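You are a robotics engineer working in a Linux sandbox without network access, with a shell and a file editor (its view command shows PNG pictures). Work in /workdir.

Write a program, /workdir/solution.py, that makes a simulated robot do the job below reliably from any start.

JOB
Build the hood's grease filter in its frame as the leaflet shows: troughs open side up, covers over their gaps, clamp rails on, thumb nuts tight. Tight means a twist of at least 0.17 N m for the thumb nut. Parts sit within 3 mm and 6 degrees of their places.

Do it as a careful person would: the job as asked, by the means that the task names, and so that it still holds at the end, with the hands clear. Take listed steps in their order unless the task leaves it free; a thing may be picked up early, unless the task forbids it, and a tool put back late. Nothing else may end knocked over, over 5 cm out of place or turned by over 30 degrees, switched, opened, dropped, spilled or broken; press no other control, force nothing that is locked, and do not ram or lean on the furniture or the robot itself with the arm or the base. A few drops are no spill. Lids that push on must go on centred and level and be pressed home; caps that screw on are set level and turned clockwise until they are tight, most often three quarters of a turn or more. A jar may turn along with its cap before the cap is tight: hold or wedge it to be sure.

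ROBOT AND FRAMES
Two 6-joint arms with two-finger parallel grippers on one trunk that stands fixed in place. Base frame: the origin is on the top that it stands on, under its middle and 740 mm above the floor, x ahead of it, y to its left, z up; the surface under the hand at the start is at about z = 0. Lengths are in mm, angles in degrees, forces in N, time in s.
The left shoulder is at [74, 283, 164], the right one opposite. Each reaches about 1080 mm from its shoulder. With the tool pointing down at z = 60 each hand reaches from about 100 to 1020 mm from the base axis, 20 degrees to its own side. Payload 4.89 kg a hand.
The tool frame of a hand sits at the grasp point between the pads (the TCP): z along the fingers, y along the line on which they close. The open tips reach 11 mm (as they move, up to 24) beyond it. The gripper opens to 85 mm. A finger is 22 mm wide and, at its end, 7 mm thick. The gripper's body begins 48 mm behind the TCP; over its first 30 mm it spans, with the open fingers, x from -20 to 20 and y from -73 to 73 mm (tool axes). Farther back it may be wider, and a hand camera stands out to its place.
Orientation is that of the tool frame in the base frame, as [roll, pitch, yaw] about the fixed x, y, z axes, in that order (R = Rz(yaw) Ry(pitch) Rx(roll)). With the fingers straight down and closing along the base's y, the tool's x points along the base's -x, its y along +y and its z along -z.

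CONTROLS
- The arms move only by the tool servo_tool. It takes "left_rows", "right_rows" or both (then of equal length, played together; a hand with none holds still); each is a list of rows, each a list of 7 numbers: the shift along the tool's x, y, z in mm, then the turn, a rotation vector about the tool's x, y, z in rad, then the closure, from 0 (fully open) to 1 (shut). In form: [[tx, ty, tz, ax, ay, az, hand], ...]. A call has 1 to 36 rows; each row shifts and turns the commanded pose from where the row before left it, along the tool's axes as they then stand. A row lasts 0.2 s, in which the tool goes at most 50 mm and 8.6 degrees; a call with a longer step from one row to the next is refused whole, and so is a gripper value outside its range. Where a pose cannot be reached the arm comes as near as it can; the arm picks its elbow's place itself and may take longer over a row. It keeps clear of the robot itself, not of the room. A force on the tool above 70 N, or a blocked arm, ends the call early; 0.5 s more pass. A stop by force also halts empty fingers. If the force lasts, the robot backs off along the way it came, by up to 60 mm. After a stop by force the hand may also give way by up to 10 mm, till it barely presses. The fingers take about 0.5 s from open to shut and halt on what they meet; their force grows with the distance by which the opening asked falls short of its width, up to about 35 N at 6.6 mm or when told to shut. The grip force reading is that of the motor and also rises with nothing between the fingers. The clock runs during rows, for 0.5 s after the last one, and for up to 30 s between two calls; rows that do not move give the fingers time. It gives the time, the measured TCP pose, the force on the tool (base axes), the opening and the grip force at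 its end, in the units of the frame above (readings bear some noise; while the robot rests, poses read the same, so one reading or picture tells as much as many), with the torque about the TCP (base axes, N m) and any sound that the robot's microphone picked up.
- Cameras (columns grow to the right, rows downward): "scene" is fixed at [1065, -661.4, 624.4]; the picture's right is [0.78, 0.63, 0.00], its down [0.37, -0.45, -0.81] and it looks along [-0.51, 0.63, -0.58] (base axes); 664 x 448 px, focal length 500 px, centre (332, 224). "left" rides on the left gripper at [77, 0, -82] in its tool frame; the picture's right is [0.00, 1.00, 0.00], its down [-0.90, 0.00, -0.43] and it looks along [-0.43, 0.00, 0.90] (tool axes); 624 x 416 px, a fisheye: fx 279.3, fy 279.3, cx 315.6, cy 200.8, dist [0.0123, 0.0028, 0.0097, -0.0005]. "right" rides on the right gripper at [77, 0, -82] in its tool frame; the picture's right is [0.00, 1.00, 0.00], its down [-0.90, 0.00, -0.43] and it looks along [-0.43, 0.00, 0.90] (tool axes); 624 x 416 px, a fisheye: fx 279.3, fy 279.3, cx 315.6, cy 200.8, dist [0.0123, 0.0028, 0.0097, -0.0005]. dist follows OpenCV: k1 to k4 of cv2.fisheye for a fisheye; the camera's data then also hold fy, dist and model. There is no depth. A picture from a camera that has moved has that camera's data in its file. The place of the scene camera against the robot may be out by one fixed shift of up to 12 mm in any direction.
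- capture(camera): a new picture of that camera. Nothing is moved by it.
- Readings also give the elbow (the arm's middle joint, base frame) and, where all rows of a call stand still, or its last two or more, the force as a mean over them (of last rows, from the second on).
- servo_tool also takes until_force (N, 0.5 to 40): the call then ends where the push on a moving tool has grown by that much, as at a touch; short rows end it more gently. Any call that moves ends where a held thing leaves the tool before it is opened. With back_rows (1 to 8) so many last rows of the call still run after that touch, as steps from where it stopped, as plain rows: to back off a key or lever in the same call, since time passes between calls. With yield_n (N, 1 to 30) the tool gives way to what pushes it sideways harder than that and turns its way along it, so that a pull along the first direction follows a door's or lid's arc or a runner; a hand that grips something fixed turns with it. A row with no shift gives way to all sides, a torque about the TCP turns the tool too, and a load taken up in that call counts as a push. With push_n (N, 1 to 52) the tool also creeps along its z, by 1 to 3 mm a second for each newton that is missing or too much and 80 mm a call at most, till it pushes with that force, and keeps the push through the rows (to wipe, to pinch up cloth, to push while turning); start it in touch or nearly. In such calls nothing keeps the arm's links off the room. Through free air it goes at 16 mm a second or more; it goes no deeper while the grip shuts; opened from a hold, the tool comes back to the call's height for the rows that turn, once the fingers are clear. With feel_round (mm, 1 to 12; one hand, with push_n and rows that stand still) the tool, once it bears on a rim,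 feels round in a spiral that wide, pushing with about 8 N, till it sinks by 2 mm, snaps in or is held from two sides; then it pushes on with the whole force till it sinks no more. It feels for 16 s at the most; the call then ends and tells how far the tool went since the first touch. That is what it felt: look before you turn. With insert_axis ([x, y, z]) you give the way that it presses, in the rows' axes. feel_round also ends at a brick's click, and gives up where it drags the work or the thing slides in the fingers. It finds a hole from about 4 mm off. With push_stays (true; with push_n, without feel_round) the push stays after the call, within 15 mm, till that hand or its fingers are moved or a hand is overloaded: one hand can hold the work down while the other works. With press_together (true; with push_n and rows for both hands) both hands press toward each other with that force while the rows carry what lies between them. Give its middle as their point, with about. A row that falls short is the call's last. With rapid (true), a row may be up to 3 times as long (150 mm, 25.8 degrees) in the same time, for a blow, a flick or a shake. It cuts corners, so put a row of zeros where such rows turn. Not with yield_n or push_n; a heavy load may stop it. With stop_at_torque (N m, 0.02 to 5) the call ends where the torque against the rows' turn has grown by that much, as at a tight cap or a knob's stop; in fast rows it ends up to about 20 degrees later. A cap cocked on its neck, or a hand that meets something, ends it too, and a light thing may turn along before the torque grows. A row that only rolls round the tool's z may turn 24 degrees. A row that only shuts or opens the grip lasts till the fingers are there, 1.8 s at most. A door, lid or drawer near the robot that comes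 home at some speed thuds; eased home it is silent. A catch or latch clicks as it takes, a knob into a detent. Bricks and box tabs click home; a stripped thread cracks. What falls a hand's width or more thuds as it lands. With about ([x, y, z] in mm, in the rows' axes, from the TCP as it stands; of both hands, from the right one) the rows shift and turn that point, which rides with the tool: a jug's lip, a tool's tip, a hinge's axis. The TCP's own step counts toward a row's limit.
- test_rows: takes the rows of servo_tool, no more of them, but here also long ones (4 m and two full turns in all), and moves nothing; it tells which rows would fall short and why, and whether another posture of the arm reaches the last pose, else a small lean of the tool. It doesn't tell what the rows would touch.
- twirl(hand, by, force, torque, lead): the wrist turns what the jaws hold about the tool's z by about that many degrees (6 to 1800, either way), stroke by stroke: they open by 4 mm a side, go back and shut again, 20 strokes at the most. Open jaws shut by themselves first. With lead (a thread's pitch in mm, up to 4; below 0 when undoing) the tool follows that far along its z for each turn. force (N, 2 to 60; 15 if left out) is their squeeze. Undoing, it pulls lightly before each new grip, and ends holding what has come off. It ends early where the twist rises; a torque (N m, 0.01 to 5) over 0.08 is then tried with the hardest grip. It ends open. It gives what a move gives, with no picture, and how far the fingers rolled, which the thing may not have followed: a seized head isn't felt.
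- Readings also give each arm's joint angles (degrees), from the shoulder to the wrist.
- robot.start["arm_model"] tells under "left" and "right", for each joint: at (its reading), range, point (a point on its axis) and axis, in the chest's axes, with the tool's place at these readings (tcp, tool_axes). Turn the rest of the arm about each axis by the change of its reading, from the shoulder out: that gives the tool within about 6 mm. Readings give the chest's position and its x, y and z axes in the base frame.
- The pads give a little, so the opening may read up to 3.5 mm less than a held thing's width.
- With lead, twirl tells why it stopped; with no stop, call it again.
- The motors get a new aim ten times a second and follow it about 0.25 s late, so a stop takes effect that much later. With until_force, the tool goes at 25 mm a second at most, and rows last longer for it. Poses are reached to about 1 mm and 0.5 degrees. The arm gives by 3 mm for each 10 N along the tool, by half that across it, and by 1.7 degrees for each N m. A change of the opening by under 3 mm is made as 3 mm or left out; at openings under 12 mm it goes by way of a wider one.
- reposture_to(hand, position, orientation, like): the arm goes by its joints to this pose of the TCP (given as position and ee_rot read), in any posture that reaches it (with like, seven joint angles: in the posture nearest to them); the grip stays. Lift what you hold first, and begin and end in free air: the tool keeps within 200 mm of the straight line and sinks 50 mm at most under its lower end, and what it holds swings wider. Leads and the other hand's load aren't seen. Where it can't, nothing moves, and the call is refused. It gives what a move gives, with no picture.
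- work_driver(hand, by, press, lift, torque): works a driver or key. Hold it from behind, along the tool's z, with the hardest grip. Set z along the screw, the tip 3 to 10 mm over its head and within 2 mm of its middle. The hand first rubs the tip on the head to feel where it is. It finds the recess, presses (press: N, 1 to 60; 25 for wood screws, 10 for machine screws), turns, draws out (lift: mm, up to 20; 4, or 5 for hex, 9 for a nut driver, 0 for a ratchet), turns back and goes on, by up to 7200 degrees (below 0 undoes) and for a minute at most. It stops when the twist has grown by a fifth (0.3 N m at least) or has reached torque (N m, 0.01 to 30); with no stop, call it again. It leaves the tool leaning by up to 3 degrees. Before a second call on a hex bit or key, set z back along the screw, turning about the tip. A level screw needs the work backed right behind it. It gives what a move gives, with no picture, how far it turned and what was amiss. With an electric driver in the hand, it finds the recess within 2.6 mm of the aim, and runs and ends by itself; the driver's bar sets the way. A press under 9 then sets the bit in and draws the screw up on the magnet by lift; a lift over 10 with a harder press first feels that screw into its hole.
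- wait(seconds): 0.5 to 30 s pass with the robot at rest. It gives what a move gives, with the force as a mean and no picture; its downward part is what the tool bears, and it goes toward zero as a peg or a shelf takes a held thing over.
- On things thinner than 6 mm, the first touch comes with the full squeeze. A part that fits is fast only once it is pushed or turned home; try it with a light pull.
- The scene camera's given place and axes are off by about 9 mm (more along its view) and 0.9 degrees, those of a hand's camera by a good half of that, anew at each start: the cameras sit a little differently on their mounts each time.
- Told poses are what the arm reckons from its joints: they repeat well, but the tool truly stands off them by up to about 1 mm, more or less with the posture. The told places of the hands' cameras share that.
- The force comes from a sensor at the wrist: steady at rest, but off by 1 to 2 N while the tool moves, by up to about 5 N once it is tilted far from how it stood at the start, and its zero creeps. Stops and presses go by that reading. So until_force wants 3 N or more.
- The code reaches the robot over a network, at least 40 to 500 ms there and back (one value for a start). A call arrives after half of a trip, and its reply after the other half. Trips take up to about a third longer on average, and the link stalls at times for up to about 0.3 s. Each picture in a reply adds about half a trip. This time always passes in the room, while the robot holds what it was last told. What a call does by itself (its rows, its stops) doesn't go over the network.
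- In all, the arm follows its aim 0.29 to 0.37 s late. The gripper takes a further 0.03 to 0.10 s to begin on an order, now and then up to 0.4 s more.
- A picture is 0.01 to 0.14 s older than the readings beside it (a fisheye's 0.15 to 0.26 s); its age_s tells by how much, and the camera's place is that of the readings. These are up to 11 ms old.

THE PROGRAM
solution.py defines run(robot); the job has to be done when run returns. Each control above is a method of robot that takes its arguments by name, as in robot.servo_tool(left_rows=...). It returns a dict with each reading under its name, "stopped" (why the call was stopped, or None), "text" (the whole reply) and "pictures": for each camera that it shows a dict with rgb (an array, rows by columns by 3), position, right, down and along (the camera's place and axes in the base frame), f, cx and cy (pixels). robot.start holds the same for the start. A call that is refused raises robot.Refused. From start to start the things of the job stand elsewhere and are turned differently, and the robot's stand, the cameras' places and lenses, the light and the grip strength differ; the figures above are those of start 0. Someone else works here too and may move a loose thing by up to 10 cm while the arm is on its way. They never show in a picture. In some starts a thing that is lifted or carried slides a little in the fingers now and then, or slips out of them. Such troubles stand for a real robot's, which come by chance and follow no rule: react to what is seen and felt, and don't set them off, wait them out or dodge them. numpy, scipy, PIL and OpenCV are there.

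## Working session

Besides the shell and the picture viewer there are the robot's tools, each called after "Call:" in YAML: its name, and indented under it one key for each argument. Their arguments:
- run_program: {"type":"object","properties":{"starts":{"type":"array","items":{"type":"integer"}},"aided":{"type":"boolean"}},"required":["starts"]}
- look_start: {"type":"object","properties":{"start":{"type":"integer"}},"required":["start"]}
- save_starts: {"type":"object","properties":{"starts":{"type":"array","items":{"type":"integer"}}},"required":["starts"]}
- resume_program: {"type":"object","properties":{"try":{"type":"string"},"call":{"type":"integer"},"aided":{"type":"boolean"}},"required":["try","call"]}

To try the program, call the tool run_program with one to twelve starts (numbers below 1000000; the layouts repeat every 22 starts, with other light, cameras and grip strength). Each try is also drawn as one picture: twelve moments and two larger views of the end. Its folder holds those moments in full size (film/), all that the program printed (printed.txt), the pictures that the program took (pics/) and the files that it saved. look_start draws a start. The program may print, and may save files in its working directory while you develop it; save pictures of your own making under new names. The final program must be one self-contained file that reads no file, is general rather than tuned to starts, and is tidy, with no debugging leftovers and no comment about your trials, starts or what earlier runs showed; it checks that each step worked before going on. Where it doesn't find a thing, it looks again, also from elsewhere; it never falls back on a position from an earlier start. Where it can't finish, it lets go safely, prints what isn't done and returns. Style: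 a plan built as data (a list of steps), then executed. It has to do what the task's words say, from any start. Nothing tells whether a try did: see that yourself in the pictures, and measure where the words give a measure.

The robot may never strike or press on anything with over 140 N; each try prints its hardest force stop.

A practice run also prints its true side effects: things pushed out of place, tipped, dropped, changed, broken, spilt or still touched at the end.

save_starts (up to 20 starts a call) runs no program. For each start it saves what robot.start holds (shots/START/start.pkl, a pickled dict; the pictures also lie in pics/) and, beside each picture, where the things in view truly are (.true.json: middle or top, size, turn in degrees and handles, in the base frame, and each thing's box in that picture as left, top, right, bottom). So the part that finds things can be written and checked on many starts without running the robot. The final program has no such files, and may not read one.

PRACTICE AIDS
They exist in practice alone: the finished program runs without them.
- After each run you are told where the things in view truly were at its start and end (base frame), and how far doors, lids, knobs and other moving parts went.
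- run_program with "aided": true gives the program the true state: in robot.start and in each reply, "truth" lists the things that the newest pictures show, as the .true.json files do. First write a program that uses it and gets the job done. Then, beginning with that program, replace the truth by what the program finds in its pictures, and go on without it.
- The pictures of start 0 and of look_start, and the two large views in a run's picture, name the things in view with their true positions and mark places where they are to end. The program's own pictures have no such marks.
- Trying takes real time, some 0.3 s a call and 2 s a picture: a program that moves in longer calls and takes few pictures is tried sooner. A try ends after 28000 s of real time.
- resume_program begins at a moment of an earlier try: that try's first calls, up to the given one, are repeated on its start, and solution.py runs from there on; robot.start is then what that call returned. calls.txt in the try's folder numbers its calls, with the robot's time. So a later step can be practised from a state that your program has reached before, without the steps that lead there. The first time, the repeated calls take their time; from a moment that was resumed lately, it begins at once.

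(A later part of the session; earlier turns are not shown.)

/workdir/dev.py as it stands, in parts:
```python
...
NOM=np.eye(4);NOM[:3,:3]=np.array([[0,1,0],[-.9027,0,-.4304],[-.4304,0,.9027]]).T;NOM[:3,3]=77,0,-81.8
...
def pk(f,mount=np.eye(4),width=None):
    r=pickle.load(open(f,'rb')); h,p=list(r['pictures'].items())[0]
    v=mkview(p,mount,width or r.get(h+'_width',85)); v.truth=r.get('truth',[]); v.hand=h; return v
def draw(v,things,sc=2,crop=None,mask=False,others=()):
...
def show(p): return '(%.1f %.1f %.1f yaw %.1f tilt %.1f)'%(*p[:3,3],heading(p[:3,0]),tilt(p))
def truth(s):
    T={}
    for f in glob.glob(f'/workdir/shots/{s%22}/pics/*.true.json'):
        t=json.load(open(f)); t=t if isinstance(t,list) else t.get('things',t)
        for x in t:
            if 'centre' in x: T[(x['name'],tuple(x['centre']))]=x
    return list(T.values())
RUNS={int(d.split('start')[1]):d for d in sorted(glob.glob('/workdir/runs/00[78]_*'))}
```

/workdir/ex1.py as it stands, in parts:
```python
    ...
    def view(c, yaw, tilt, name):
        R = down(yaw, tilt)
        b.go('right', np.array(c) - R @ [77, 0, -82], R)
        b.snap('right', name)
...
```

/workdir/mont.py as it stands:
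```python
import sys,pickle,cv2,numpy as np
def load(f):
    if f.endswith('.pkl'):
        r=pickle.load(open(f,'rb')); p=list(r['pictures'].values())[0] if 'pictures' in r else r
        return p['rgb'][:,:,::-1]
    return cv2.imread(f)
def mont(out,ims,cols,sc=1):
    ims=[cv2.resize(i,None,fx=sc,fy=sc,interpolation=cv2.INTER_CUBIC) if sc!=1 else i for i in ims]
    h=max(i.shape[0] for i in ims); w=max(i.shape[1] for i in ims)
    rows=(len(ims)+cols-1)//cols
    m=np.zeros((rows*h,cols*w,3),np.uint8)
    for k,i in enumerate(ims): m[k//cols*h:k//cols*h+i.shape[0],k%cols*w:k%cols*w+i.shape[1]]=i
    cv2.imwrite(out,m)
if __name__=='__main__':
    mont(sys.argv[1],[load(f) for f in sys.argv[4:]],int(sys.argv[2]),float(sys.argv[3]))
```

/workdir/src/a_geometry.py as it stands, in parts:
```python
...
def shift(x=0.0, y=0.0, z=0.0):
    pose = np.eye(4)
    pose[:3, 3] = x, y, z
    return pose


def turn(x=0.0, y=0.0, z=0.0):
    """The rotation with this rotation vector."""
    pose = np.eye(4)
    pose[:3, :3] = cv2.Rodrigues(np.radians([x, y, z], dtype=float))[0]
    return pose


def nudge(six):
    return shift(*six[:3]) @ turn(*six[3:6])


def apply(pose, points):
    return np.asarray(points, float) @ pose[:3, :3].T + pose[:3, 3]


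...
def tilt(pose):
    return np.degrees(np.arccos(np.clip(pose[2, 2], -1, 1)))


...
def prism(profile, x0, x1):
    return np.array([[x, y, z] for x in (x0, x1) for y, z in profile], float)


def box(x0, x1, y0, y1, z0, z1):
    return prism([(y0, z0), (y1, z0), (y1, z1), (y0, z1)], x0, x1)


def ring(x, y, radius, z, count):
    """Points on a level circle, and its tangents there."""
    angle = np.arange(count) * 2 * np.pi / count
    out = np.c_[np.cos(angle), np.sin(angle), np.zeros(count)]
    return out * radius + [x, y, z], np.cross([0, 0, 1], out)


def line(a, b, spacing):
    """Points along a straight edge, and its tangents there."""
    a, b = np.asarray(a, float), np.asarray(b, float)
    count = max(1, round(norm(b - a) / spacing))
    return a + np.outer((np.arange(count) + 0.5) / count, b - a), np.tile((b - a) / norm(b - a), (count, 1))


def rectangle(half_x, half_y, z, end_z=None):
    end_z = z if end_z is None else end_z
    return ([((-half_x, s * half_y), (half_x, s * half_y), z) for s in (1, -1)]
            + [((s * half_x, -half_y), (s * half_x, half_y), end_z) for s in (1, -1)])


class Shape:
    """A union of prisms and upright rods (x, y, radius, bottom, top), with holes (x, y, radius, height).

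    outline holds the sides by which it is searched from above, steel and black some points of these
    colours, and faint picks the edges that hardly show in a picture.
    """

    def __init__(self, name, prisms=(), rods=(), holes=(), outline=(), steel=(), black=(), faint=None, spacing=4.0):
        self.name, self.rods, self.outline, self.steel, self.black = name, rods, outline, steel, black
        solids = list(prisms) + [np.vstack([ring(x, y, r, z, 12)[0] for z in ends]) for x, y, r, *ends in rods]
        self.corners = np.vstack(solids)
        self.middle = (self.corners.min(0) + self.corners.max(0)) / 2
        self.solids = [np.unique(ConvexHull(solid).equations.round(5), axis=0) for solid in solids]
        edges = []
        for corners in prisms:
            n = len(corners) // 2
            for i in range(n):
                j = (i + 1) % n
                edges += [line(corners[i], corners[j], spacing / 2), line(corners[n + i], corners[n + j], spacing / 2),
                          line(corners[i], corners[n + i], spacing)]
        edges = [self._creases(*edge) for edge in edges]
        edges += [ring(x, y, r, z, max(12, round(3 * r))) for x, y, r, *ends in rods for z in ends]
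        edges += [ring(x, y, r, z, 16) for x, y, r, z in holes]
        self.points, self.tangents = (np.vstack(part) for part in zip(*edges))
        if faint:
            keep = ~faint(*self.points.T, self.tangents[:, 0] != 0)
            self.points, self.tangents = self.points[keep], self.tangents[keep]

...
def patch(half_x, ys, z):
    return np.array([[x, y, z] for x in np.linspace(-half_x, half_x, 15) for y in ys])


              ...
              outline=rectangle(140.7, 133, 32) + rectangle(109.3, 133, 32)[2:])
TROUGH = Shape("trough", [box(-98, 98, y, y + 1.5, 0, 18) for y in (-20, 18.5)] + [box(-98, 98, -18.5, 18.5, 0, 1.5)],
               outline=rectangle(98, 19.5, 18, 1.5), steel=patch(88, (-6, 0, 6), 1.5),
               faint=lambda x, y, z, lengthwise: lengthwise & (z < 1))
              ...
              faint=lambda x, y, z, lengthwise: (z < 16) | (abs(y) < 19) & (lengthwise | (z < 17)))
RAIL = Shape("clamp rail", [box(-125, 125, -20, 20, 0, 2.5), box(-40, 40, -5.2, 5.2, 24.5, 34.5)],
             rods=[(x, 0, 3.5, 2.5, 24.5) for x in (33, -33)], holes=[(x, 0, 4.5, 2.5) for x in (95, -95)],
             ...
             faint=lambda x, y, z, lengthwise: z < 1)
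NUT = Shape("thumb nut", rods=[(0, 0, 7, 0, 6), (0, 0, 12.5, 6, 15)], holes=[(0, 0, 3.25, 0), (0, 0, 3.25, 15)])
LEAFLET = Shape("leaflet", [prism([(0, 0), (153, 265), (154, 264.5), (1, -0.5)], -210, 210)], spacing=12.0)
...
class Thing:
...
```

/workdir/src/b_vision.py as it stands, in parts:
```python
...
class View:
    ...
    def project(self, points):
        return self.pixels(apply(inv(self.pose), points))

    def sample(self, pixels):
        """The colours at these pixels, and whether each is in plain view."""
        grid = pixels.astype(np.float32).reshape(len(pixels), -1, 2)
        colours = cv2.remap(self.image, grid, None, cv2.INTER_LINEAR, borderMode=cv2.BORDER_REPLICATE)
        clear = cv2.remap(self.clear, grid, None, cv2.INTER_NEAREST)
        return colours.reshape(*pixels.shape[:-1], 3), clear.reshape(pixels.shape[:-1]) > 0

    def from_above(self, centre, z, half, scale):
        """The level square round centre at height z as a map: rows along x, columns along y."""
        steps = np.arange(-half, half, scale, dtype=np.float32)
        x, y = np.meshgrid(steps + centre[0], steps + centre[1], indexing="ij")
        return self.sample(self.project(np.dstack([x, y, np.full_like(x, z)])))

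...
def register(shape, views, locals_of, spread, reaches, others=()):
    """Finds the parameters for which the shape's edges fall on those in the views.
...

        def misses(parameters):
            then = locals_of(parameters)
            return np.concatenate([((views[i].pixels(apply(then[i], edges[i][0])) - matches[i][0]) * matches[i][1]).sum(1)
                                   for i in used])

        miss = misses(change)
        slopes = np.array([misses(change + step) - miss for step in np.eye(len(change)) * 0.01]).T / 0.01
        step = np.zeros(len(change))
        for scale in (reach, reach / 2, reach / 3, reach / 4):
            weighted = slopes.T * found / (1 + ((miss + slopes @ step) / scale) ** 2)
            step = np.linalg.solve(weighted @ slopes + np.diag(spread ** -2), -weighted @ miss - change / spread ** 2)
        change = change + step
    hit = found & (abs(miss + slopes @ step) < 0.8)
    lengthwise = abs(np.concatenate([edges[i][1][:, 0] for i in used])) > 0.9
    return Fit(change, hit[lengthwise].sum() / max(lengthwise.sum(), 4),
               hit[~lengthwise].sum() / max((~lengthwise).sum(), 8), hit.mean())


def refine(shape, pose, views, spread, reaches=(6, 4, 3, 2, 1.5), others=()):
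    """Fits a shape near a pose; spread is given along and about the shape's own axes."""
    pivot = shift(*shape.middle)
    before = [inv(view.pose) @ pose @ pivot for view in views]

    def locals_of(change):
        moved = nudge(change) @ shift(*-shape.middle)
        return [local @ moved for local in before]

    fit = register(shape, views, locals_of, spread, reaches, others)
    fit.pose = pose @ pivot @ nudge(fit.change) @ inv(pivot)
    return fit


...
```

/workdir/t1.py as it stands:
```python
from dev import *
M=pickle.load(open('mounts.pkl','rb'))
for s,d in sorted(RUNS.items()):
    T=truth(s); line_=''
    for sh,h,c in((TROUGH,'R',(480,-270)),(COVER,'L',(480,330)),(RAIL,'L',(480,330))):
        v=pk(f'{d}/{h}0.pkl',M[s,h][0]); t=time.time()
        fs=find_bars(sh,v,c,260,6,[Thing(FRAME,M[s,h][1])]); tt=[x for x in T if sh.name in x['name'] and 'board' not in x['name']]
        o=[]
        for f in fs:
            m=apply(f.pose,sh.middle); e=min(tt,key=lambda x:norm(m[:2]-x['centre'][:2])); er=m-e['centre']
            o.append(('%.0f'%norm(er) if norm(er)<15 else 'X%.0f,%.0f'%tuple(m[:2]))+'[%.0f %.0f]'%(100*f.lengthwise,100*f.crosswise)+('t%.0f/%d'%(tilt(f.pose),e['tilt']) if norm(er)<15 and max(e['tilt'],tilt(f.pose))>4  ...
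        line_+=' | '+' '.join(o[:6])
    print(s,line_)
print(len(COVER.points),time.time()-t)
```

```bash
cd /workdir; python3 - <<'EOF'
s=open('src/b_vision.py').read()
s=s.replace('''            weighted = slopes.T * found / (1 + ((miss + slopes @ step) / scale) ** 2)
''','''            weighted = slopes.T * weight / (1 + ((miss + slopes @ step) / scale) ** 2)
''')
s=s.replace('''        step = np.zeros(len(change))
        for scale''','''        # The points of one edge err together, so each view counts as only so many measurements.
        weight = found * min(1.0, 80 * len(used) / len(found))
        step = np.zeros(len(change))
        for scale''')
open('src/b_vision.py','w').write(s)
EOF
cat > t2.py <<'EOF'
from dev import *
M=pickle.load(open('mounts.pkl','rb'))
ims=[]
for n,sh,h,zt,off,src in [(f't{i}',TROUGH,'R',33.5,5,(x,-294.5,90)) for i,x in((1,439),(2,505),(3,571))]+[(f'c{i}',COVER,'L',35,12,(*p,91.1)) for i,p in enumerate([(371.3,322.7),(437.3,324),(503.3,325.3)])]+[(f'r{i}',RAIL,'L',52.5,0,(*p,91.1)) for i,p in enumerate([(569.2,326.9),(635.2,328.4)])]:
    v=pk(f'runs/006_start0/{n}_over.pkl',M[0,h][0]); f=refine(sh,shift(*src[:2],8)@turn(z=src[2]),[v],[5,5,5,4,2,3])
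    print(n,'over',show(f.pose),'%.2f %.2f'%(f.lengthwise,f.crosswise),end='  ')
    for k in ('lift','hover','set'):
        v=pk(f'runs/006_start0/{n}_{k}.pkl',M[0,h][0]); tool=v.told@inv(NOM)
        f=refine(sh,tool@shift(-off,0,zt-8)@turn(x=180),[v],[5,1,3,1,2,.5]); 
        print(k,f.change,'%.2f %.2f'%(f.lengthwise,f.crosswise),end=' ')
        if k=='hover' and n in('t2','c1','r0','r1'):
            F=refine(FRAME,M[0,h][1],[v],[5,5,1,.3,.3,1],others=[Thing(sh,f.pose)])
            ims.append(draw(v,[Thing(sh,f.pose),Thing(FRAME,F.pose)],2,(110,0,530,400)))
    print()
mont('view/a.png',ims,2,.9)
EOF
python3 t2.py
```

```text
t1 over (440.7 -294.9 11.0 yaw 90.0 tilt 6.1) 0.97 0.76  lift [ 0.04 -0.06 -5.18 -0.37  0.16 -0.11] 0.62 0.50 hover [ 0.   -0.16 -3.67  0.49  1.1   0.07] 0.42 0.78 set [ 0.24  0.44 -3.15 -0.37  1.45 -0.5 ] 0.50 0.64 
t2 over (503.4 -294.9 11.6 yaw 90.0 tilt 6.0) 0.97 0.72  lift [ 0.08  0.11 -0.3   0.1   0.29  0.12] 0.39 0.67 hover [-0.55 -0.18  1.51 -0.79 -0.64 -0.21] 0.53 0.83 set [-0.67 -0.13  1.44 -0.36 -0.83 -0.2 ] 0.53 0.69 
t3 over (572.5 -295.4 10.6 yaw 90.0 tilt 5.8) 0.94 0.78  lift [-0.52 -0.21  1.34 -0.79 -0.54 -0.12] 0.51 0.67 hover [-0.57 -0.2   1.37 -0.87 -0.43 -0.13] 0.55 0.75 set [-0.6  -0.14  1.33 -0.43 -0.72 -0.14] 0.58 0.71 
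c0 over (371.8 324.6 -8.8 yaw 91.4 tilt 5.7) 0.91 0.55  lift [-0.46  0.6  -2.73 -0.2  -1.94 -0.45] 0.75 0.95 hover [-0.63 -0.58 -1.68  0.13 -1.24  0.37] 0.70 1.00 set [-0.05 -0.61 -1.91  0.01 -1.44  0.35] 0.85 0.65 
c1 over (437.5 325.8 -4.7 yaw 91.0 tilt 2.9) 0.80 0.50  lift [-0.54 -0.57 -2.85  0.13 -1.56  0.35] 0.60 0.95 hover [-0.66 -0.19 -0.9   0.04 -0.13  0.08] 0.88 0.95 set [ 0.98 -0.57 -2.6   0.16 -1.34  0.32] 0.78 0.95 
c2 over (504.0 327.4 -4.7 yaw 90.9 tilt 5.0) 0.81 0.53  lift [ 0.36 -0.66 -1.67  0.03 -1.59  0.55] 0.68 0.90 hover [ 0.23 -0.24  0.32 -0.06  0.02  0.27] 0.82 0.85 set [ 0.3  -0.18  0.82 -0.11  0.29  0.21] 0.90 1.00 
r0 over (568.8 326.9 7.9 yaw 91.4 tilt 0.6) 0.84 0.73  lift [-0.77 -0.    1.02 -0.45  0.27 -0.11] 0.84 0.44 hover [-0.64  0.11  0.96 -0.5   0.43 -0.06] 0.84 0.57 set [-0.45  0.09  1.12 -0.62  0.7  -0.01] 0.76 0.55 
r1 over (634.6 328.5 7.8 yaw 91.4 tilt 1.1) 0.88 0.78  lift [-0.38 -0.1  -0.29  0.    0.48  0.04] 0.74 0.54 hover [-0.57 -0.01 -0.26  0.01  0.19 -0.04] 0.57 0.56 set [ 0.21  0.01  0.2  -0.15  0.63 -0.06] 0.69 0.51 
```

View /workdir/view/a.png

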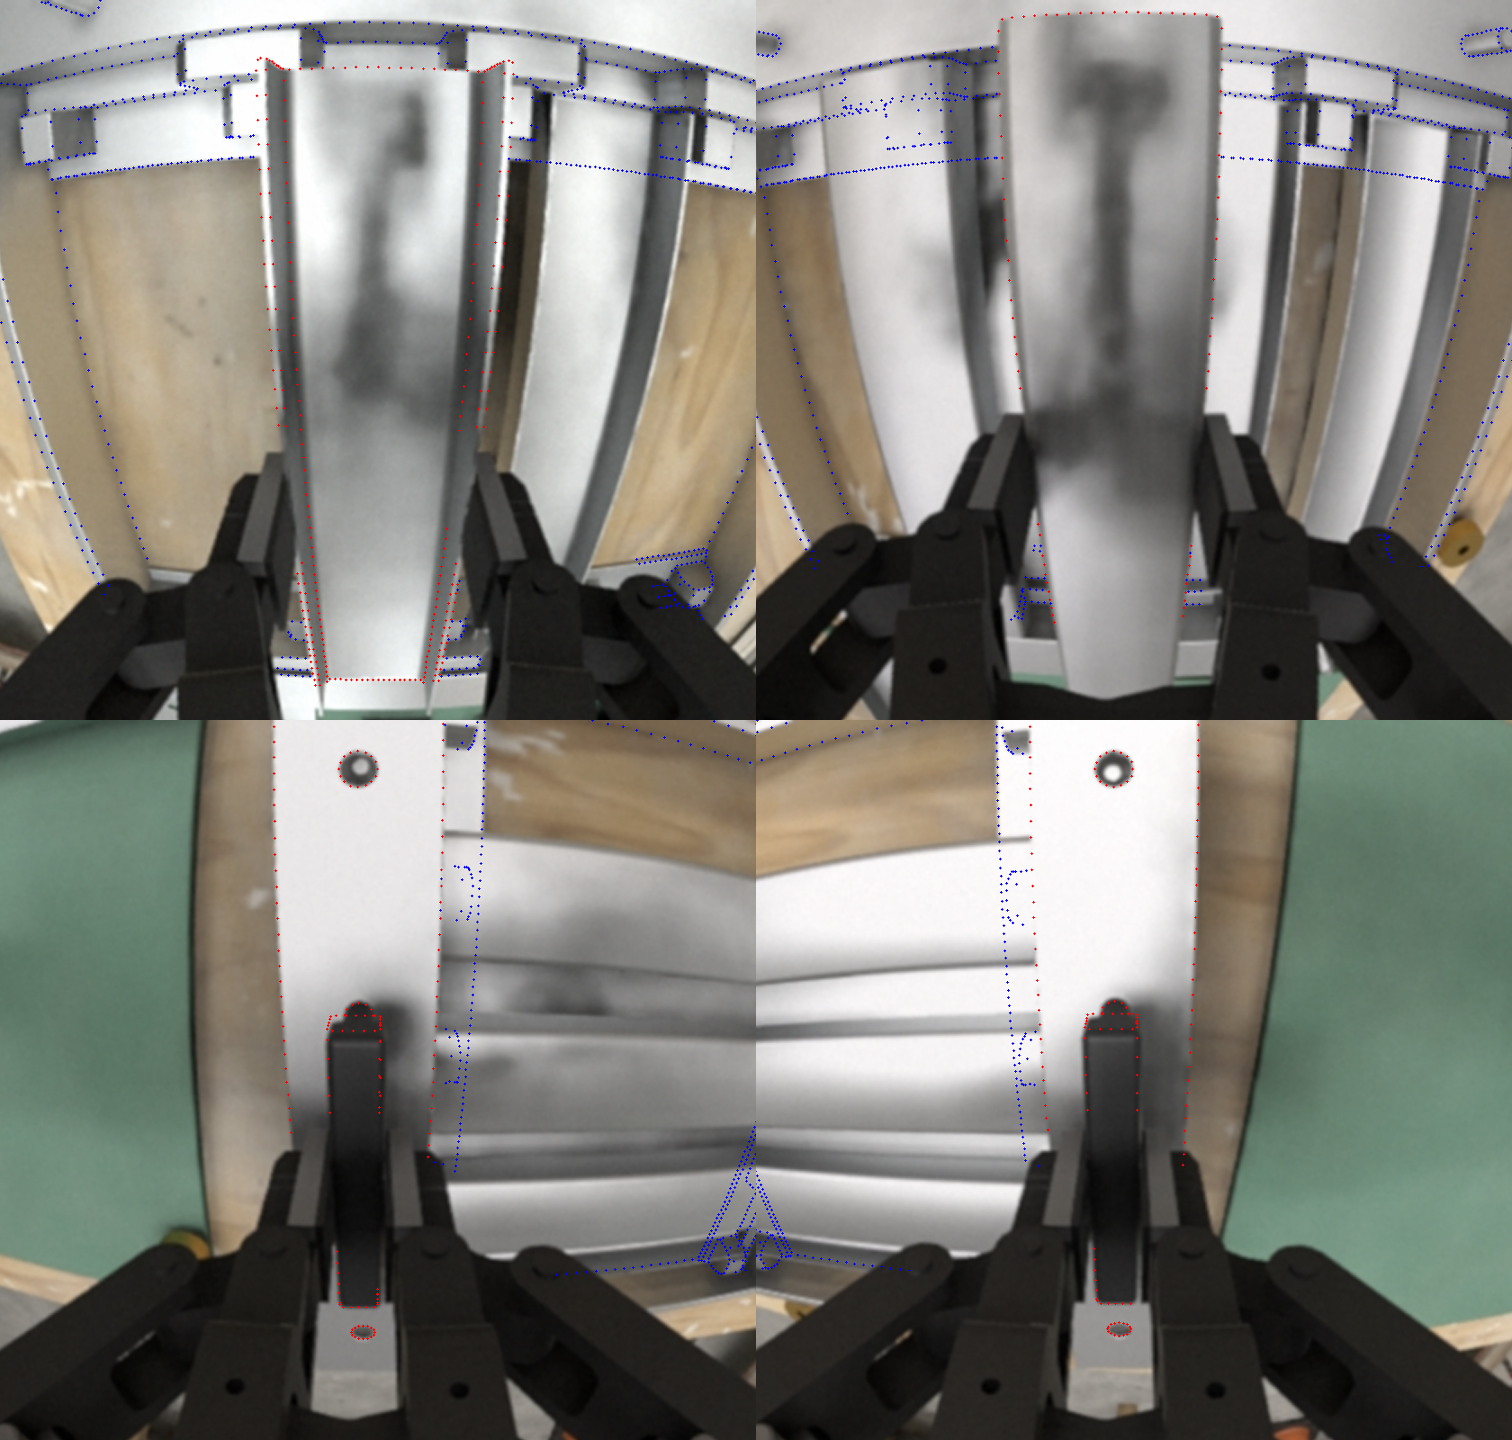

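```bash
cd /workdir; cat > t2.py <<'EOF'
from dev import *
M=pickle.load(open('mounts.pkl','rb'))
def rays(v,pose,x0,x1):
    # profile across the bar, on the plane z=9, returned as edge rays in the (y,z) plane
    eye=apply(inv(pose),v.pose[:3,3]); ys=np.arange(-45,45,0.1); xs=np.linspace(x0,x1,30)
    P=np.stack(np.broadcast_arrays(xs[:,None],ys[None],9.),-1); c,ok=v.sample(v.project(apply(pose,P)))
    g=ok.all(1)
    if g.sum()<8: return []
    pr=c[g].mean(0); G=norm(np.gradient(cv2.GaussianBlur(pr[None],(0,0),2)[0],axis=0),axis=1)*norm(eye[1:]-[0,9])/279*10
    k=[i for i in range(3,len(G)-3) if G[i]==G[i-3:i+4].max() and G[i]>5]
    return [(eye[1:],np.array([ys[i],9]),G[i]) for i in k]
ims=[]
for name,pose,files in (('t',shift(571,-294.6,8)@turn(z=90),[(f,'R') for f in glob.glob('runs/006_start0/t[012]_over.pkl')+['runs/006_start0/t3_over.pkl']+glob.glob('runs/005_start0/c1[45].pkl')+glob.glob('runs/003_start0/nuts*.pkl')]),
                        ('c',shift(503.3,325.3,8)@turn(z=91.3),[(f,'L') for f in glob.glob('runs/006_start0/c[012]_over.pkl')]+[(f,'R') for f in glob.glob('runs/005_start0/c19.pkl')+glob.glob('runs/005_start0/c2[01].pkl')])):
    im=np.full((560,1120,3),255,np.uint8); px=lambda p:(int(560+p[0]*20),int(460-p[1]*20))
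    for y in range(-25,26,5):
        cv2.line(im,px((y,-5)),px((y,23)),(220,220,220))
    for z in (0,5,10,15,18,20): cv2.line(im,px((-28,z)),px((28,z)),(220,220,220))
    for k,(f,h) in enumerate(files):
        v=pk(f,M[0,h][0]); col=[(0,0,255),(0,160,0),(255,0,0),(0,160,200),(200,0,200),(160,160,0),(0,0,0),(100,100,100)][k%8]
        for e,p,g in rays(v,pose,-60,60):
            d=(e-p)/norm(e-p); cv2.line(im,px(p-40*d),px(p+40*d),col,1 if g<20 else 2)
    ims.append(im)
mont('view/a.png',ims,1,1)
EOF
python3 t2.py
```

```text
(no output)
```

View /workdir/view/a.png

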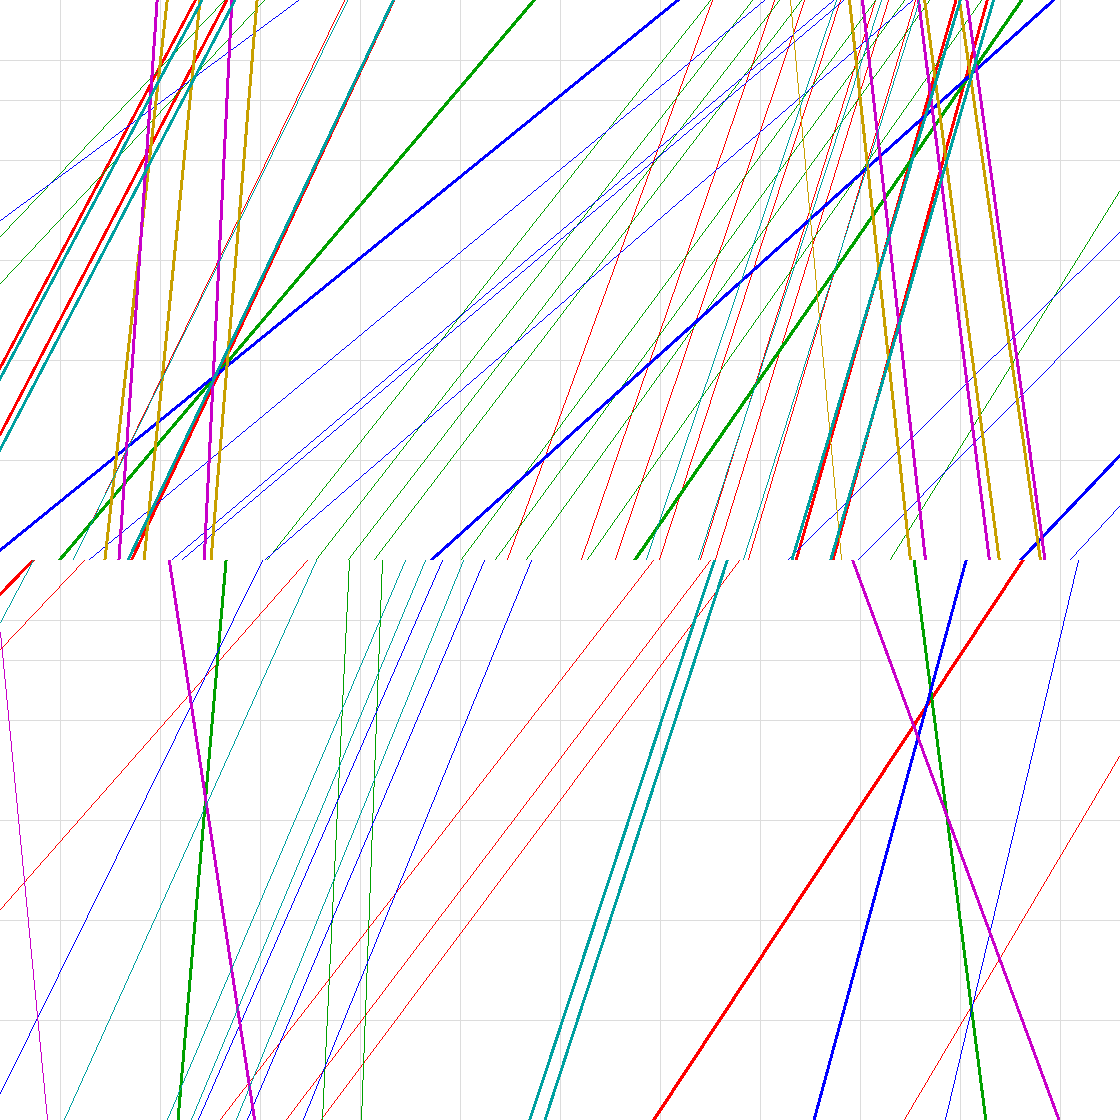

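```bash
cd /workdir; python3 - <<'EOF'
s=open('src/a_geometry.py').read()
a=s.index('TROUGH = Shape'); b=s.index('RAIL = Shape')
s=s[:a]+'''TROUGH = Shape("trough", [prism([(20 * s, 0), (20 * s, 18), (18.4 * s, 18), (17.1 * s, 3.5), (17.1 * s, 0)], -98, 98)
                          for s in (1, -1)] + [box(-98, 98, -17.1, 17.1, 0, 3.5)],
               outline=rectangle(98, 19.5, 18, 3.5), steel=patch(88, (-6, 0, 6), 3.5), blur=1.0,
               faint=lambda x, y, z, lengthwise: z < 3)
COVER = Shape("cover", [box(-108, 108, -19, 19, 0, 17.5)],
              outline=rectangle(108, 19, 17.5), steel=patch(100, (-12, 0, 12), 17.5), blur=5.0,
              faint=lambda x, y, z, lengthwise: z < 17.4)
'''+s[b:]
s=s.replace('''    colours, and faint picks the edges that hardly show in a picture.
''','''    colours; faint picks the edges that hardly show, and blur is the doubt in per cent about how wide
    it looks.
''')
s=s.replace('''steel=(), black=(), faint=None, spacing=4.0):
        self.name, self.rods, self.outline, self.steel, self.black = name, rods, outline, steel, black
''','''steel=(), black=(), faint=None,
                 blur=0.01, spacing=4.0):
        self.name, self.rods, self.outline = name, rods, outline
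        self.steel, self.black, self.blur = steel, black, blur
''')
open('src/a_geometry.py','w').write(s)
s=open('src/b_vision.py').read()
s=s.replace('''        moved = nudge(change) @ shift(*-shape.middle)
''','''        moved = nudge(change) @ np.diag([1, 1 + change[6] / 100, 1, 1]) @ shift(*-shape.middle)
''').replace("fit = register(shape, views, locals_of, spread, reaches, others)","fit = register(shape, views, locals_of, [*spread, shape.blur], reaches, others)")
open('src/b_vision.py','w').write(s)
EOF
cat > t2.py <<'EOF'
from dev import *
M=pickle.load(open('mounts.pkl','rb'))
for n,sh,h,zt,off,src in [(f't{i}',TROUGH,'R',33.5,5,(x,-294.5,90)) for i,x in((1,439),(2,505),(3,571))]+[(f'c{i}',COVER,'L',35,12,(*p,91.1)) for i,p in enumerate([(371.3,322.7),(437.3,324),(503.3,325.3)])]:
    v=pk(f'runs/006_start0/{n}_over.pkl',M[0,h][0]); f=refine(sh,shift(*src[:2],8)@turn(z=src[2]),[v],[5,5,5,2,2,3])
    print(n,'over',show(f.pose),'%.2f %.2f'%(f.lengthwise,f.crosswise),f.change[6].round(1),end='  ')
    for k in ('lift','hover'):
        v=pk(f'runs/006_start0/{n}_{k}.pkl',M[0,h][0]); tool=v.told@inv(NOM)
        f=refine(sh,tool@shift(-off,0,zt-8)@turn(x=180),[v],[5,.5,1.5,.5,2,.3]); 
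        print(k,f.change.round(1),'%.2f %.2f'%(f.lengthwise,f.crosswise),end=' ')
    print()
EOF
python3 t2.py; python3 t1.py
```

```text
t1 over (439.1 -294.9 8.2 yaw 89.9 tilt 1.0) 0.80 0.73 0.3  lift [-0.7 -0.5 -1.7 -0.1  0.3 -0.2 -0.7] 0.64 0.41 hover [-0.5 -0.1 -4.1 -0.2  0.2 -0.2 -1.2] 0.57 0.72 
t2 over (505.2 -294.9 8.3 yaw 89.9 tilt 1.0) 0.79 0.77 0.2  lift [-0.2  0.5 -1.5 -0.  -0.2 -0.3 -0.1] 0.66 0.68 hover [-0.3  0.4 -1.3 -0.1 -0.  -0.3 -0.3] 0.69 0.54 
t3 over (571.0 -295.7 5.4 yaw 90.0 tilt 1.8) 0.88 0.64 -0.4  lift [-0.1  0.5 -1.5 -0.1  0.2 -0.2 -0.4] 0.71 0.35 hover [-0.2  0.5 -1.4 -0.1  0.2 -0.2 -0.4] 0.73 0.48 
c0 over (370.7 322.3 8.1 yaw 91.4 tilt 0.9) 1.00 1.00 -6.1  lift [-0.9  0.3 -0.2 -0.  -1.5  0.4 -3.4] 0.81 0.95 hover [-0.9 -0.6  0.   0.1 -1.3  0.3  2.2] 0.82 0.95 
c1 over (436.6 323.9 8.0 yaw 91.4 tilt 1.0) 1.00 1.00 -5.8  lift [-0.3 -0.  -0.5  0.   0.7  0.1 -5.6] 0.88 1.00 hover [-0.8 -0.3  0.2  0.  -0.2  0.1  2.7] 0.85 0.95 
c2 over (502.7 325.4 7.8 yaw 91.4 tilt 0.9) 1.00 1.00 -5.9  lift [ 0.9 -0.  -0.4 -0.1  0.7  0.2 -4.6] 0.84 1.00 hover [ 0.7 -0.9 -0.1  0.   0.7  0.1  0.7] 0.92 0.84 
0  | 1[78 77] 1[75 74] 1[73 68] 1[82 57] X504,-12[33 48] X573,-96[31 41] | 2[100 100] 2[100 100] 2[98 100] X564,260[61 47] X627,262[64 20] | 2[98 84] 2[94 83]
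3  | 2[77 79] 1[87 62] 2[83 63] 2[77 70] X541,-53[59 39] X350,-26[28 26] | 2[100 100] 1[100 100] 1[100 97] X567,244[67 42] X632,289[59 29] X459,141[26 17] | 3[95 89] 3[98 80]
5  | 2[73 86] 1[77 79] 1[87 67] 1[70 70] | 2[100 100] 2[100 100] 2[100 100] X564,352[72 32] | 3[98 89] 3[90 84]
6  | X534,-14[94 67] 1[87 70] 3[74 81] 2[75 74] 1[68 58] X342,-19[37 24] | 1[100 100] 1[100 100] 1[95 100] X566,247[75 38] | 2[98 81] 3[98 72]
8  | 1[86 72] 1[88 65] 2[72 76] 1[73 74] | 1[100 100] 1[100 100] 1[98 97] X567,100[23 48] | 3[97 89]
9  | 2[88 84] 2[83 85] 2[81 74] 2[81 67] X477,-314[60 41] X406,-312[30 22] | 1[100 100] 1[100 100] 2[99 97] X516,122[77 100] X566,246[79 37] X406,293[55 34] | 2[88 77]
10  | 2[88 81] 1[83 82] 1[85 73] 1[84 67] X536,-9[12 56] | 3[100 100] 4[97 100] 3[98 97] X572,78[39 89] X391,131[56 50] | 3[97 77] 3[91 82]
11  | 2[90 76] 1[75 82] 1[86 66] 1[72 69] | 1[100 100] 1[100 100] 1[100 97] X565,355[58 37] X629,351[66 17] | 2[94 88] 2[93 85]
12  | 2[87 84] 2[73 86] 2[80 77] 2[77 71] X469,-64[18 56] | 2[100 100] 2[100 100] 2[99 97] X627,293[70 58] X560,297[70 42] | 3[98 82]
14  | 1[86 70] 1[69 80] 1[77 71] 1[75 61] X579,-29[39 47] X471,-127[20 43] | 2[100 100] 2[100 100] 2[99 100] X465,127[68 85] X563,278[77 24] | 2[91 81] 2[65 63]t4/11
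15  | 2[83 80] 2[83 71] 2[75 74] 1[86 61] X473,-246[42 25] X394,-246[17 39] | 1[100 100] 1[100 100] 1[97 97] X570,305[62 39] | 3[98 87]
18  | 1[91 78] 1[81 76] 1[78 76] X610,-150[31 57] 4[30 44]t1/10 X417,-137[25 22] | 1[100 100] 2[100 100] 2[98 100] X418,125[67 96] X566,261[81 33] | 2[99 83]
146 0.28084826469421387
```

```bash
cd /workdir; cat > t2.py <<'EOF'
from dev import *
M=pickle.load(open('mounts.pkl','rb')); ims=[]
for s,d in sorted(RUNS.items()):
    for f in sorted(glob.glob(d+'/nut*.pkl')):
        h='R' if 'right' in pickle.load(open(f,'rb'))['pictures'] else 'L'
        v=pk(f,M[s,h][0]); ns=[x for x in truth(s) if 'nut' in x['name']]; tool=v.told@inv(NOM)
        n=min(ns,key=lambda x:norm(tool[:2,3]-x['centre'][:2])); u=v.project(np.array([n['centre']]))[0].astype(int)
        if n['tilt']==0 and len(ims)>14: continue
        im=draw(v,[],2,(u[0]-36,u[1]-36,u[0]+36,u[1]+36)).copy(); cv2.putText(im,f"{s} {f[-9:-4]} t{n['tilt']}",(2,12),0,.4,(0,0,255)); ims.append(im)
print(len(ims),tool[:3,3])
mont('view/a.png',ims,8,1.2)
EOF
python3 t2.py
```

```text
21 [ 659.03 -463.09   93.74]
```

View /workdir/view/a.png

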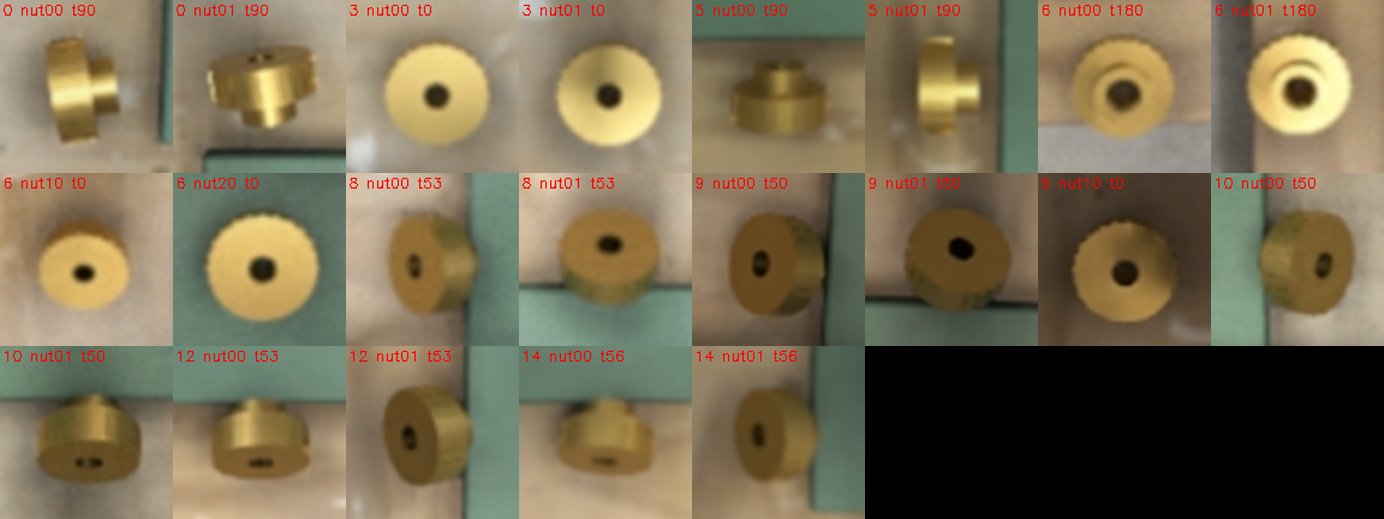

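```bash
cd /workdir; cat >> src/b_vision.py <<'EOF'


def brass_spots(view, centre, half, z=12.0, scale=1.5):
    """The places at about the height z where something of a nut's size is yellower than its surroundings."""
    image, clear = view.from_above(centre, z, half, scale)
    red, green, blue = np.log(image + 12).transpose(2, 0, 1)
    yellow = (green - blue + 0.5 * np.clip(green - 5.3, 0, None)) * (red - green < 0.5) * clear
    inner = cv2.GaussianBlur(yellow, (0, 0), 4 / scale)
    plain = cv2.morphologyEx(inner, cv2.MORPH_OPEN, cv2.getStructuringElement(cv2.MORPH_ELLIPSE, (27, 27)))
    score = cv2.GaussianBlur(inner - np.maximum(plain, np.percentile(inner[clear], 60) if clear.any() else 0),
                             (0, 0), 4 / scale)
    peaks = np.argwhere((score == cv2.dilate(score, np.ones((15, 15)))) & (score > 0.1))
    peaks = sorted(peaks, key=lambda peak: -score[tuple(peak)])
    return [(np.r_[np.asarray(centre[:2]) + peak * scale - half, z], float(score[tuple(peak)])) for peak in peaks]
EOF
cat > t2.py <<'EOF'
from dev import *
M=pickle.load(open('mounts.pkl','rb'))
for s,d in sorted(RUNS.items()):
    ns=np.array([x['centre'] for x in truth(s) if 'nut' in x['name']]); o=''
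    for n in ('R0','R4','R1','nut00','nut01'):
        if not os.path.exists(f'{d}/{n}.pkl'): continue
        v=pk(f'{d}/{n}.pkl',M[s,'R'][0]); t=time.time(); c=brass_spots(v,v.pose[:2,3],380 if n[0]=='R' else 130); t=time.time()-t
        o+=' | '+n+' '+' '.join(('' if norm(ns[:,:2]-p[:2],axis=1).min()<12 else 'X(%.0f,%.0f)'%tuple(p[:2]))+'%.0f'%(100*sc) for p,sc in c[:7])
    print(s,o)
print(t)
EOF
python3 t2.py
```

```text
0  | R0 36 33 32 31 X(681,-326)11 X(691,-416)11 X(690,-218)10 | R4 38 33 25 | R1 37 36 | nut00 34 28 | nut01 40 32
3  | R0 35 32 32 31 | R4 32 31 30 27 | R1 34 X(71,168)13 X(67,9)13 X(134,45)10 | nut00 36 31 | nut01 34 30
5  | R0 41 35 34 31 | R4 40 28 21 | R1 32 X(142,8)17 X(185,137)13 X(695,206)11 X(230,54)11 | nut00 36 34 | nut01 27
6  | R0 36 36 35 31 | R4 35 35 34 27 | R1 38 X(97,95)19 X(145,-14)16 X(692,242)12 X(332,-130)11 | nut00 41 40 27 | nut01 40 25
8  | R0 33 33 32 | R4 41 32 | R1 35 28 X(687,-113)14 X(124,70)10 | nut00 41 | nut01 41
9  | R0 36 35 32 31 | R4 39 | R1 36 34 34 X(332,294)16 X(186,42)15 X(227,-37)12 X(632,-142)11 | nut00 42 | nut01 35
10  | R0 32 31 30 29 X(691,-423)11 X(681,-329)11 X(690,-221)11 | R4 34 29 X(639,-132)23 17 X(128,-36)12 | R1 40 32 X(84,179)15 X(133,-91)14 X(690,113)14 X(304,-69)11 X(304,11)10 | nut00 41 | nut01 39 32
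11  | R0 33 29 27 | R4 24 13 | R1 41 35 34 X(134,240)20 X(155,-19)17 X(221,110)13 X(696,212)12 | nut00 30 | nut01 29
12  | R0 36 36 36 26 | R4 36 35 24 | R1 36 X(119,43)20 X(179,163)11 X(688,-161)11 | nut00 36 33 | nut01 37
14  | R0 31 27 23 X(680,-328)10 | R4 32 29 26 | R1 32 X(690,170)12 X(303,-64)11 | nut00 34 32 | nut01 35
15  | R0 36 35 34 32 | R4 36 31 31 | R1 33 X(115,-27)15 X(308,61)10 | nut00 34 | nut01 29
18  | R0 29 26 20 X(300,15)11 X(689,-218)11 X(684,-183)10 | R4 37 33 X(694,-192)13 X(691,-222)11 | R1 35 34 X(689,190)11 X(175,25)11 X(301,-68)10 | nut00 34 33
0.003713369369506836
```

```bash
cd /workdir; python3 - <<'EOF'
s=open('src/b_vision.py').read()
s=s.replace("(score > 0.1))","(score > 0.16))")
s=s.replace("    return [(np.r_[np.asarray(centre[:2]) + peak * scale - half, z], float(score[tuple(peak)])) for peak in peaks]","    return [np.r_[np.asarray(centre[:2]) + peak * scale - half, z] for peak in peaks]")
s+='''

def meeting(views, points):
    """Where the sight lines from the views through the points come closest, and how far off they stay."""
    eyes = [view.pose[:3, 3] for view in views]
    across = [np.eye(3) - np.outer(point - eye, point - eye) / norm(point - eye) ** 2 for point, eye in zip(points, eyes)]
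    place = np.linalg.solve(sum(across), sum(a @ eye for a, eye in zip(across, eyes)))
    return place, max(norm(a @ (place - eye)) for a, eye in zip(across, eyes))


def nut_at(wheel, lean=0.0, towards=0.0):
    """The pose of a nut from the middle of its wheel and the way its axis leans."""
    return shift(*wheel) @ turn(z=towards) @ turn(y=lean) @ shift(z=-WHEEL)


def hole_shows(pose, view):
    """How much darker than the face round it the nut's hole is, on the face turned to the camera."""
    eye = apply(inv(pose), view.pose[:3, 3])
    z, radius = (15, 8) if eye[2] > WHEEL else (0, 5.5)
    if abs(eye[2] - z) < 0.3 * norm(eye):
        return 0.3
    hole, face = (np.median(view.sample(view.project(apply(pose, ring(0, 0, r, z, 8)[0])))[0].sum(1)) for r in (1.2, radius))
    return min(0.5, 1 - hole / face)


def fit_nut(views, wheel, others=()):
    """The pose of a nut that lies any way up near the given place."""
    def merit(fit):
        return fit.share + 0.6 * np.mean([hole_shows(fit.pose, view) for view in views])

    ways = [(0, 0), (180, 0)] + [(lean, towards) for lean, step in ((20, 90), (52, 30), (90, 30), (125, 60))
                                 for towards in range(0, 360, step)]
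    fits = [refine(NUT, nut_at(wheel, *way), views, [3, 3, 3, 8, 8, 0.01], (5, 3, 2), others) for way in ways]
    fits = [refine(NUT, fit.pose, views, [2, 2, 2, 8, 8, 0.01], (3, 2, 1.5), others)
            for fit in sorted(fits, key=merit)[-6:]]
    best = max(fits, key=merit)
    return best if best.share > 0.4 and merit(best) > 0.6 else None
'''
open('src/b_vision.py','w').write(s)
s=open('src/a_geometry.py').read()
s=s.replace("holes=[(0, 0, 3.25, 0), (0, 0, 3.25, 15)])","holes=[(0, 0, 3.8, 0), (0, 0, 3.1, 15)])\nWHEEL = 10.5")
open('src/a_geometry.py','w').write(s)
EOF
cat > t2.py <<'EOF'
from dev import *
M=pickle.load(open('mounts.pkl','rb')); ims=[]
for s,d in sorted(RUNS.items()):
  for k in range(4):
    fs=sorted(glob.glob(d+f'/nut{k}?.pkl'))
    if len(fs)<2: continue
    h='R' if 'right' in pickle.load(open(fs[0],'rb'))['pictures'] else 'L'
    vs=[pk(f,M[s,h][0]) for f in fs]; ns=[x for x in truth(s) if 'nut' in x['name']]; tool=vs[0].told@inv(NOM)
    n=min(ns,key=lambda x:norm(tool[:2,3]-x['centre'][:2])); t=time.time()
    sp=[brass_spots(v,n['centre'],60) for v in vs]
    if not all(sp): print(s,k,'no spots'); continue
    c,e=meeting(vs,[min(p,key=lambda q:norm(q-n['centre'])) for p in sp])
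    f=fit_nut(vs,c)
    print(s,k,n['centre'],n['tilt'],c,'%.1f'%e,'->',f and (apply(f.pose,NUT.middle),round(tilt(f.pose),1),round(f.share,2),[round(float(hole_shows(f.pose,v)),2) for v in vs]),'%.2f'%(time.time()-t))
    for v in vs:
        u=v.project(c[None])[0].astype(int); ims.append(draw(v,[Thing(NUT,f.pose)] if f else [],4,(u[0]-32,u[1]-32,u[0]+32,u[1]+32)))
mont('view/a.png',ims,6,.9)
EOF
python3 t2.py
```

```text
0 0 [654.0, -439.0, 12.0] 90 [ 652.2  -440.13   14.61] 0.5 -> None 0.23
3 0 [534.0, -474.0, 8.0] 0 [ 533.6  -473.62   15.03] 0.5 -> (array([ 533.52, -472.6 ,    8.58]), np.float64(7.4), np.float64(0.85), [0.5, 0.5]) 0.23
5 0 [683.0, -290.0, 12.0] 90 [ 685.26 -290.69   11.77] 1.0 -> (array([ 683.78, -290.15,   12.42]), np.float64(89.5), np.float64(0.67), [0.3, 0.3]) 0.23
6 0 [703.0, -318.0, 8.0] 180 [ 703.32 -318.24    2.94] 1.5 -> (array([ 702.94, -318.14,    1.96]), np.float64(6.2), np.float64(0.74), [0.5, 0.5]) 0.23
8 0 [470.0, -328.0, 11.0] 53 [ 470.41 -329.92    8.56] 0.5 -> (array([ 470.2 , -327.23,   11.11]), np.float64(53.2), np.float64(0.8), [0.5, 0.5]) 0.24
9 0 [489.0, -451.0, 10.0] 50 [ 488.6  -452.1    15.09] 0.5 -> (array([ 489.07, -450.45,   11.89]), np.float64(50.4), np.float64(0.85), [0.5, 0.5]) 0.23
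10 0 [535.0, -162.0, 10.0] 50 [ 535.  -160.5   12. ] 0.0 -> (array([ 534.83, -162.19,   10.89]), np.float64(50.2), np.float64(0.86), [0.5, 0.29]) 0.24
11 0 [468.0, -388.0, 8.0] 0 [ 466.96 -388.38   20.77] 0.4 -> (array([ 467.45, -389.  ,   11.27]), np.float64(4.5), np.float64(0.86), [0.5, 0.5]) 0.24
12 0 [678.0, -262.0, 10.0] 53 [ 681. -262.   12.] 0.0 -> (array([ 678.14, -262.36,   10.83]), np.float64(53.6), np.float64(0.85), [0.5, 0.5]) 0.24
14 0 [678.0, -194.0, 10.0] 56 [ 679.5 -194.    12. ] 0.0 -> (array([ 677.46, -194.33,   11.49]), np.float64(56.5), np.float64(0.85), [0.3, 0.5]) 0.24
15 0 [388.0, -389.0, 8.0] 0 [ 386.18 -390.25   21.84] 1.4 -> (array([ 388.11, -388.7 ,    9.84]), np.float64(6.8), np.float64(0.91), [0.5, 0.5]) 0.23
```

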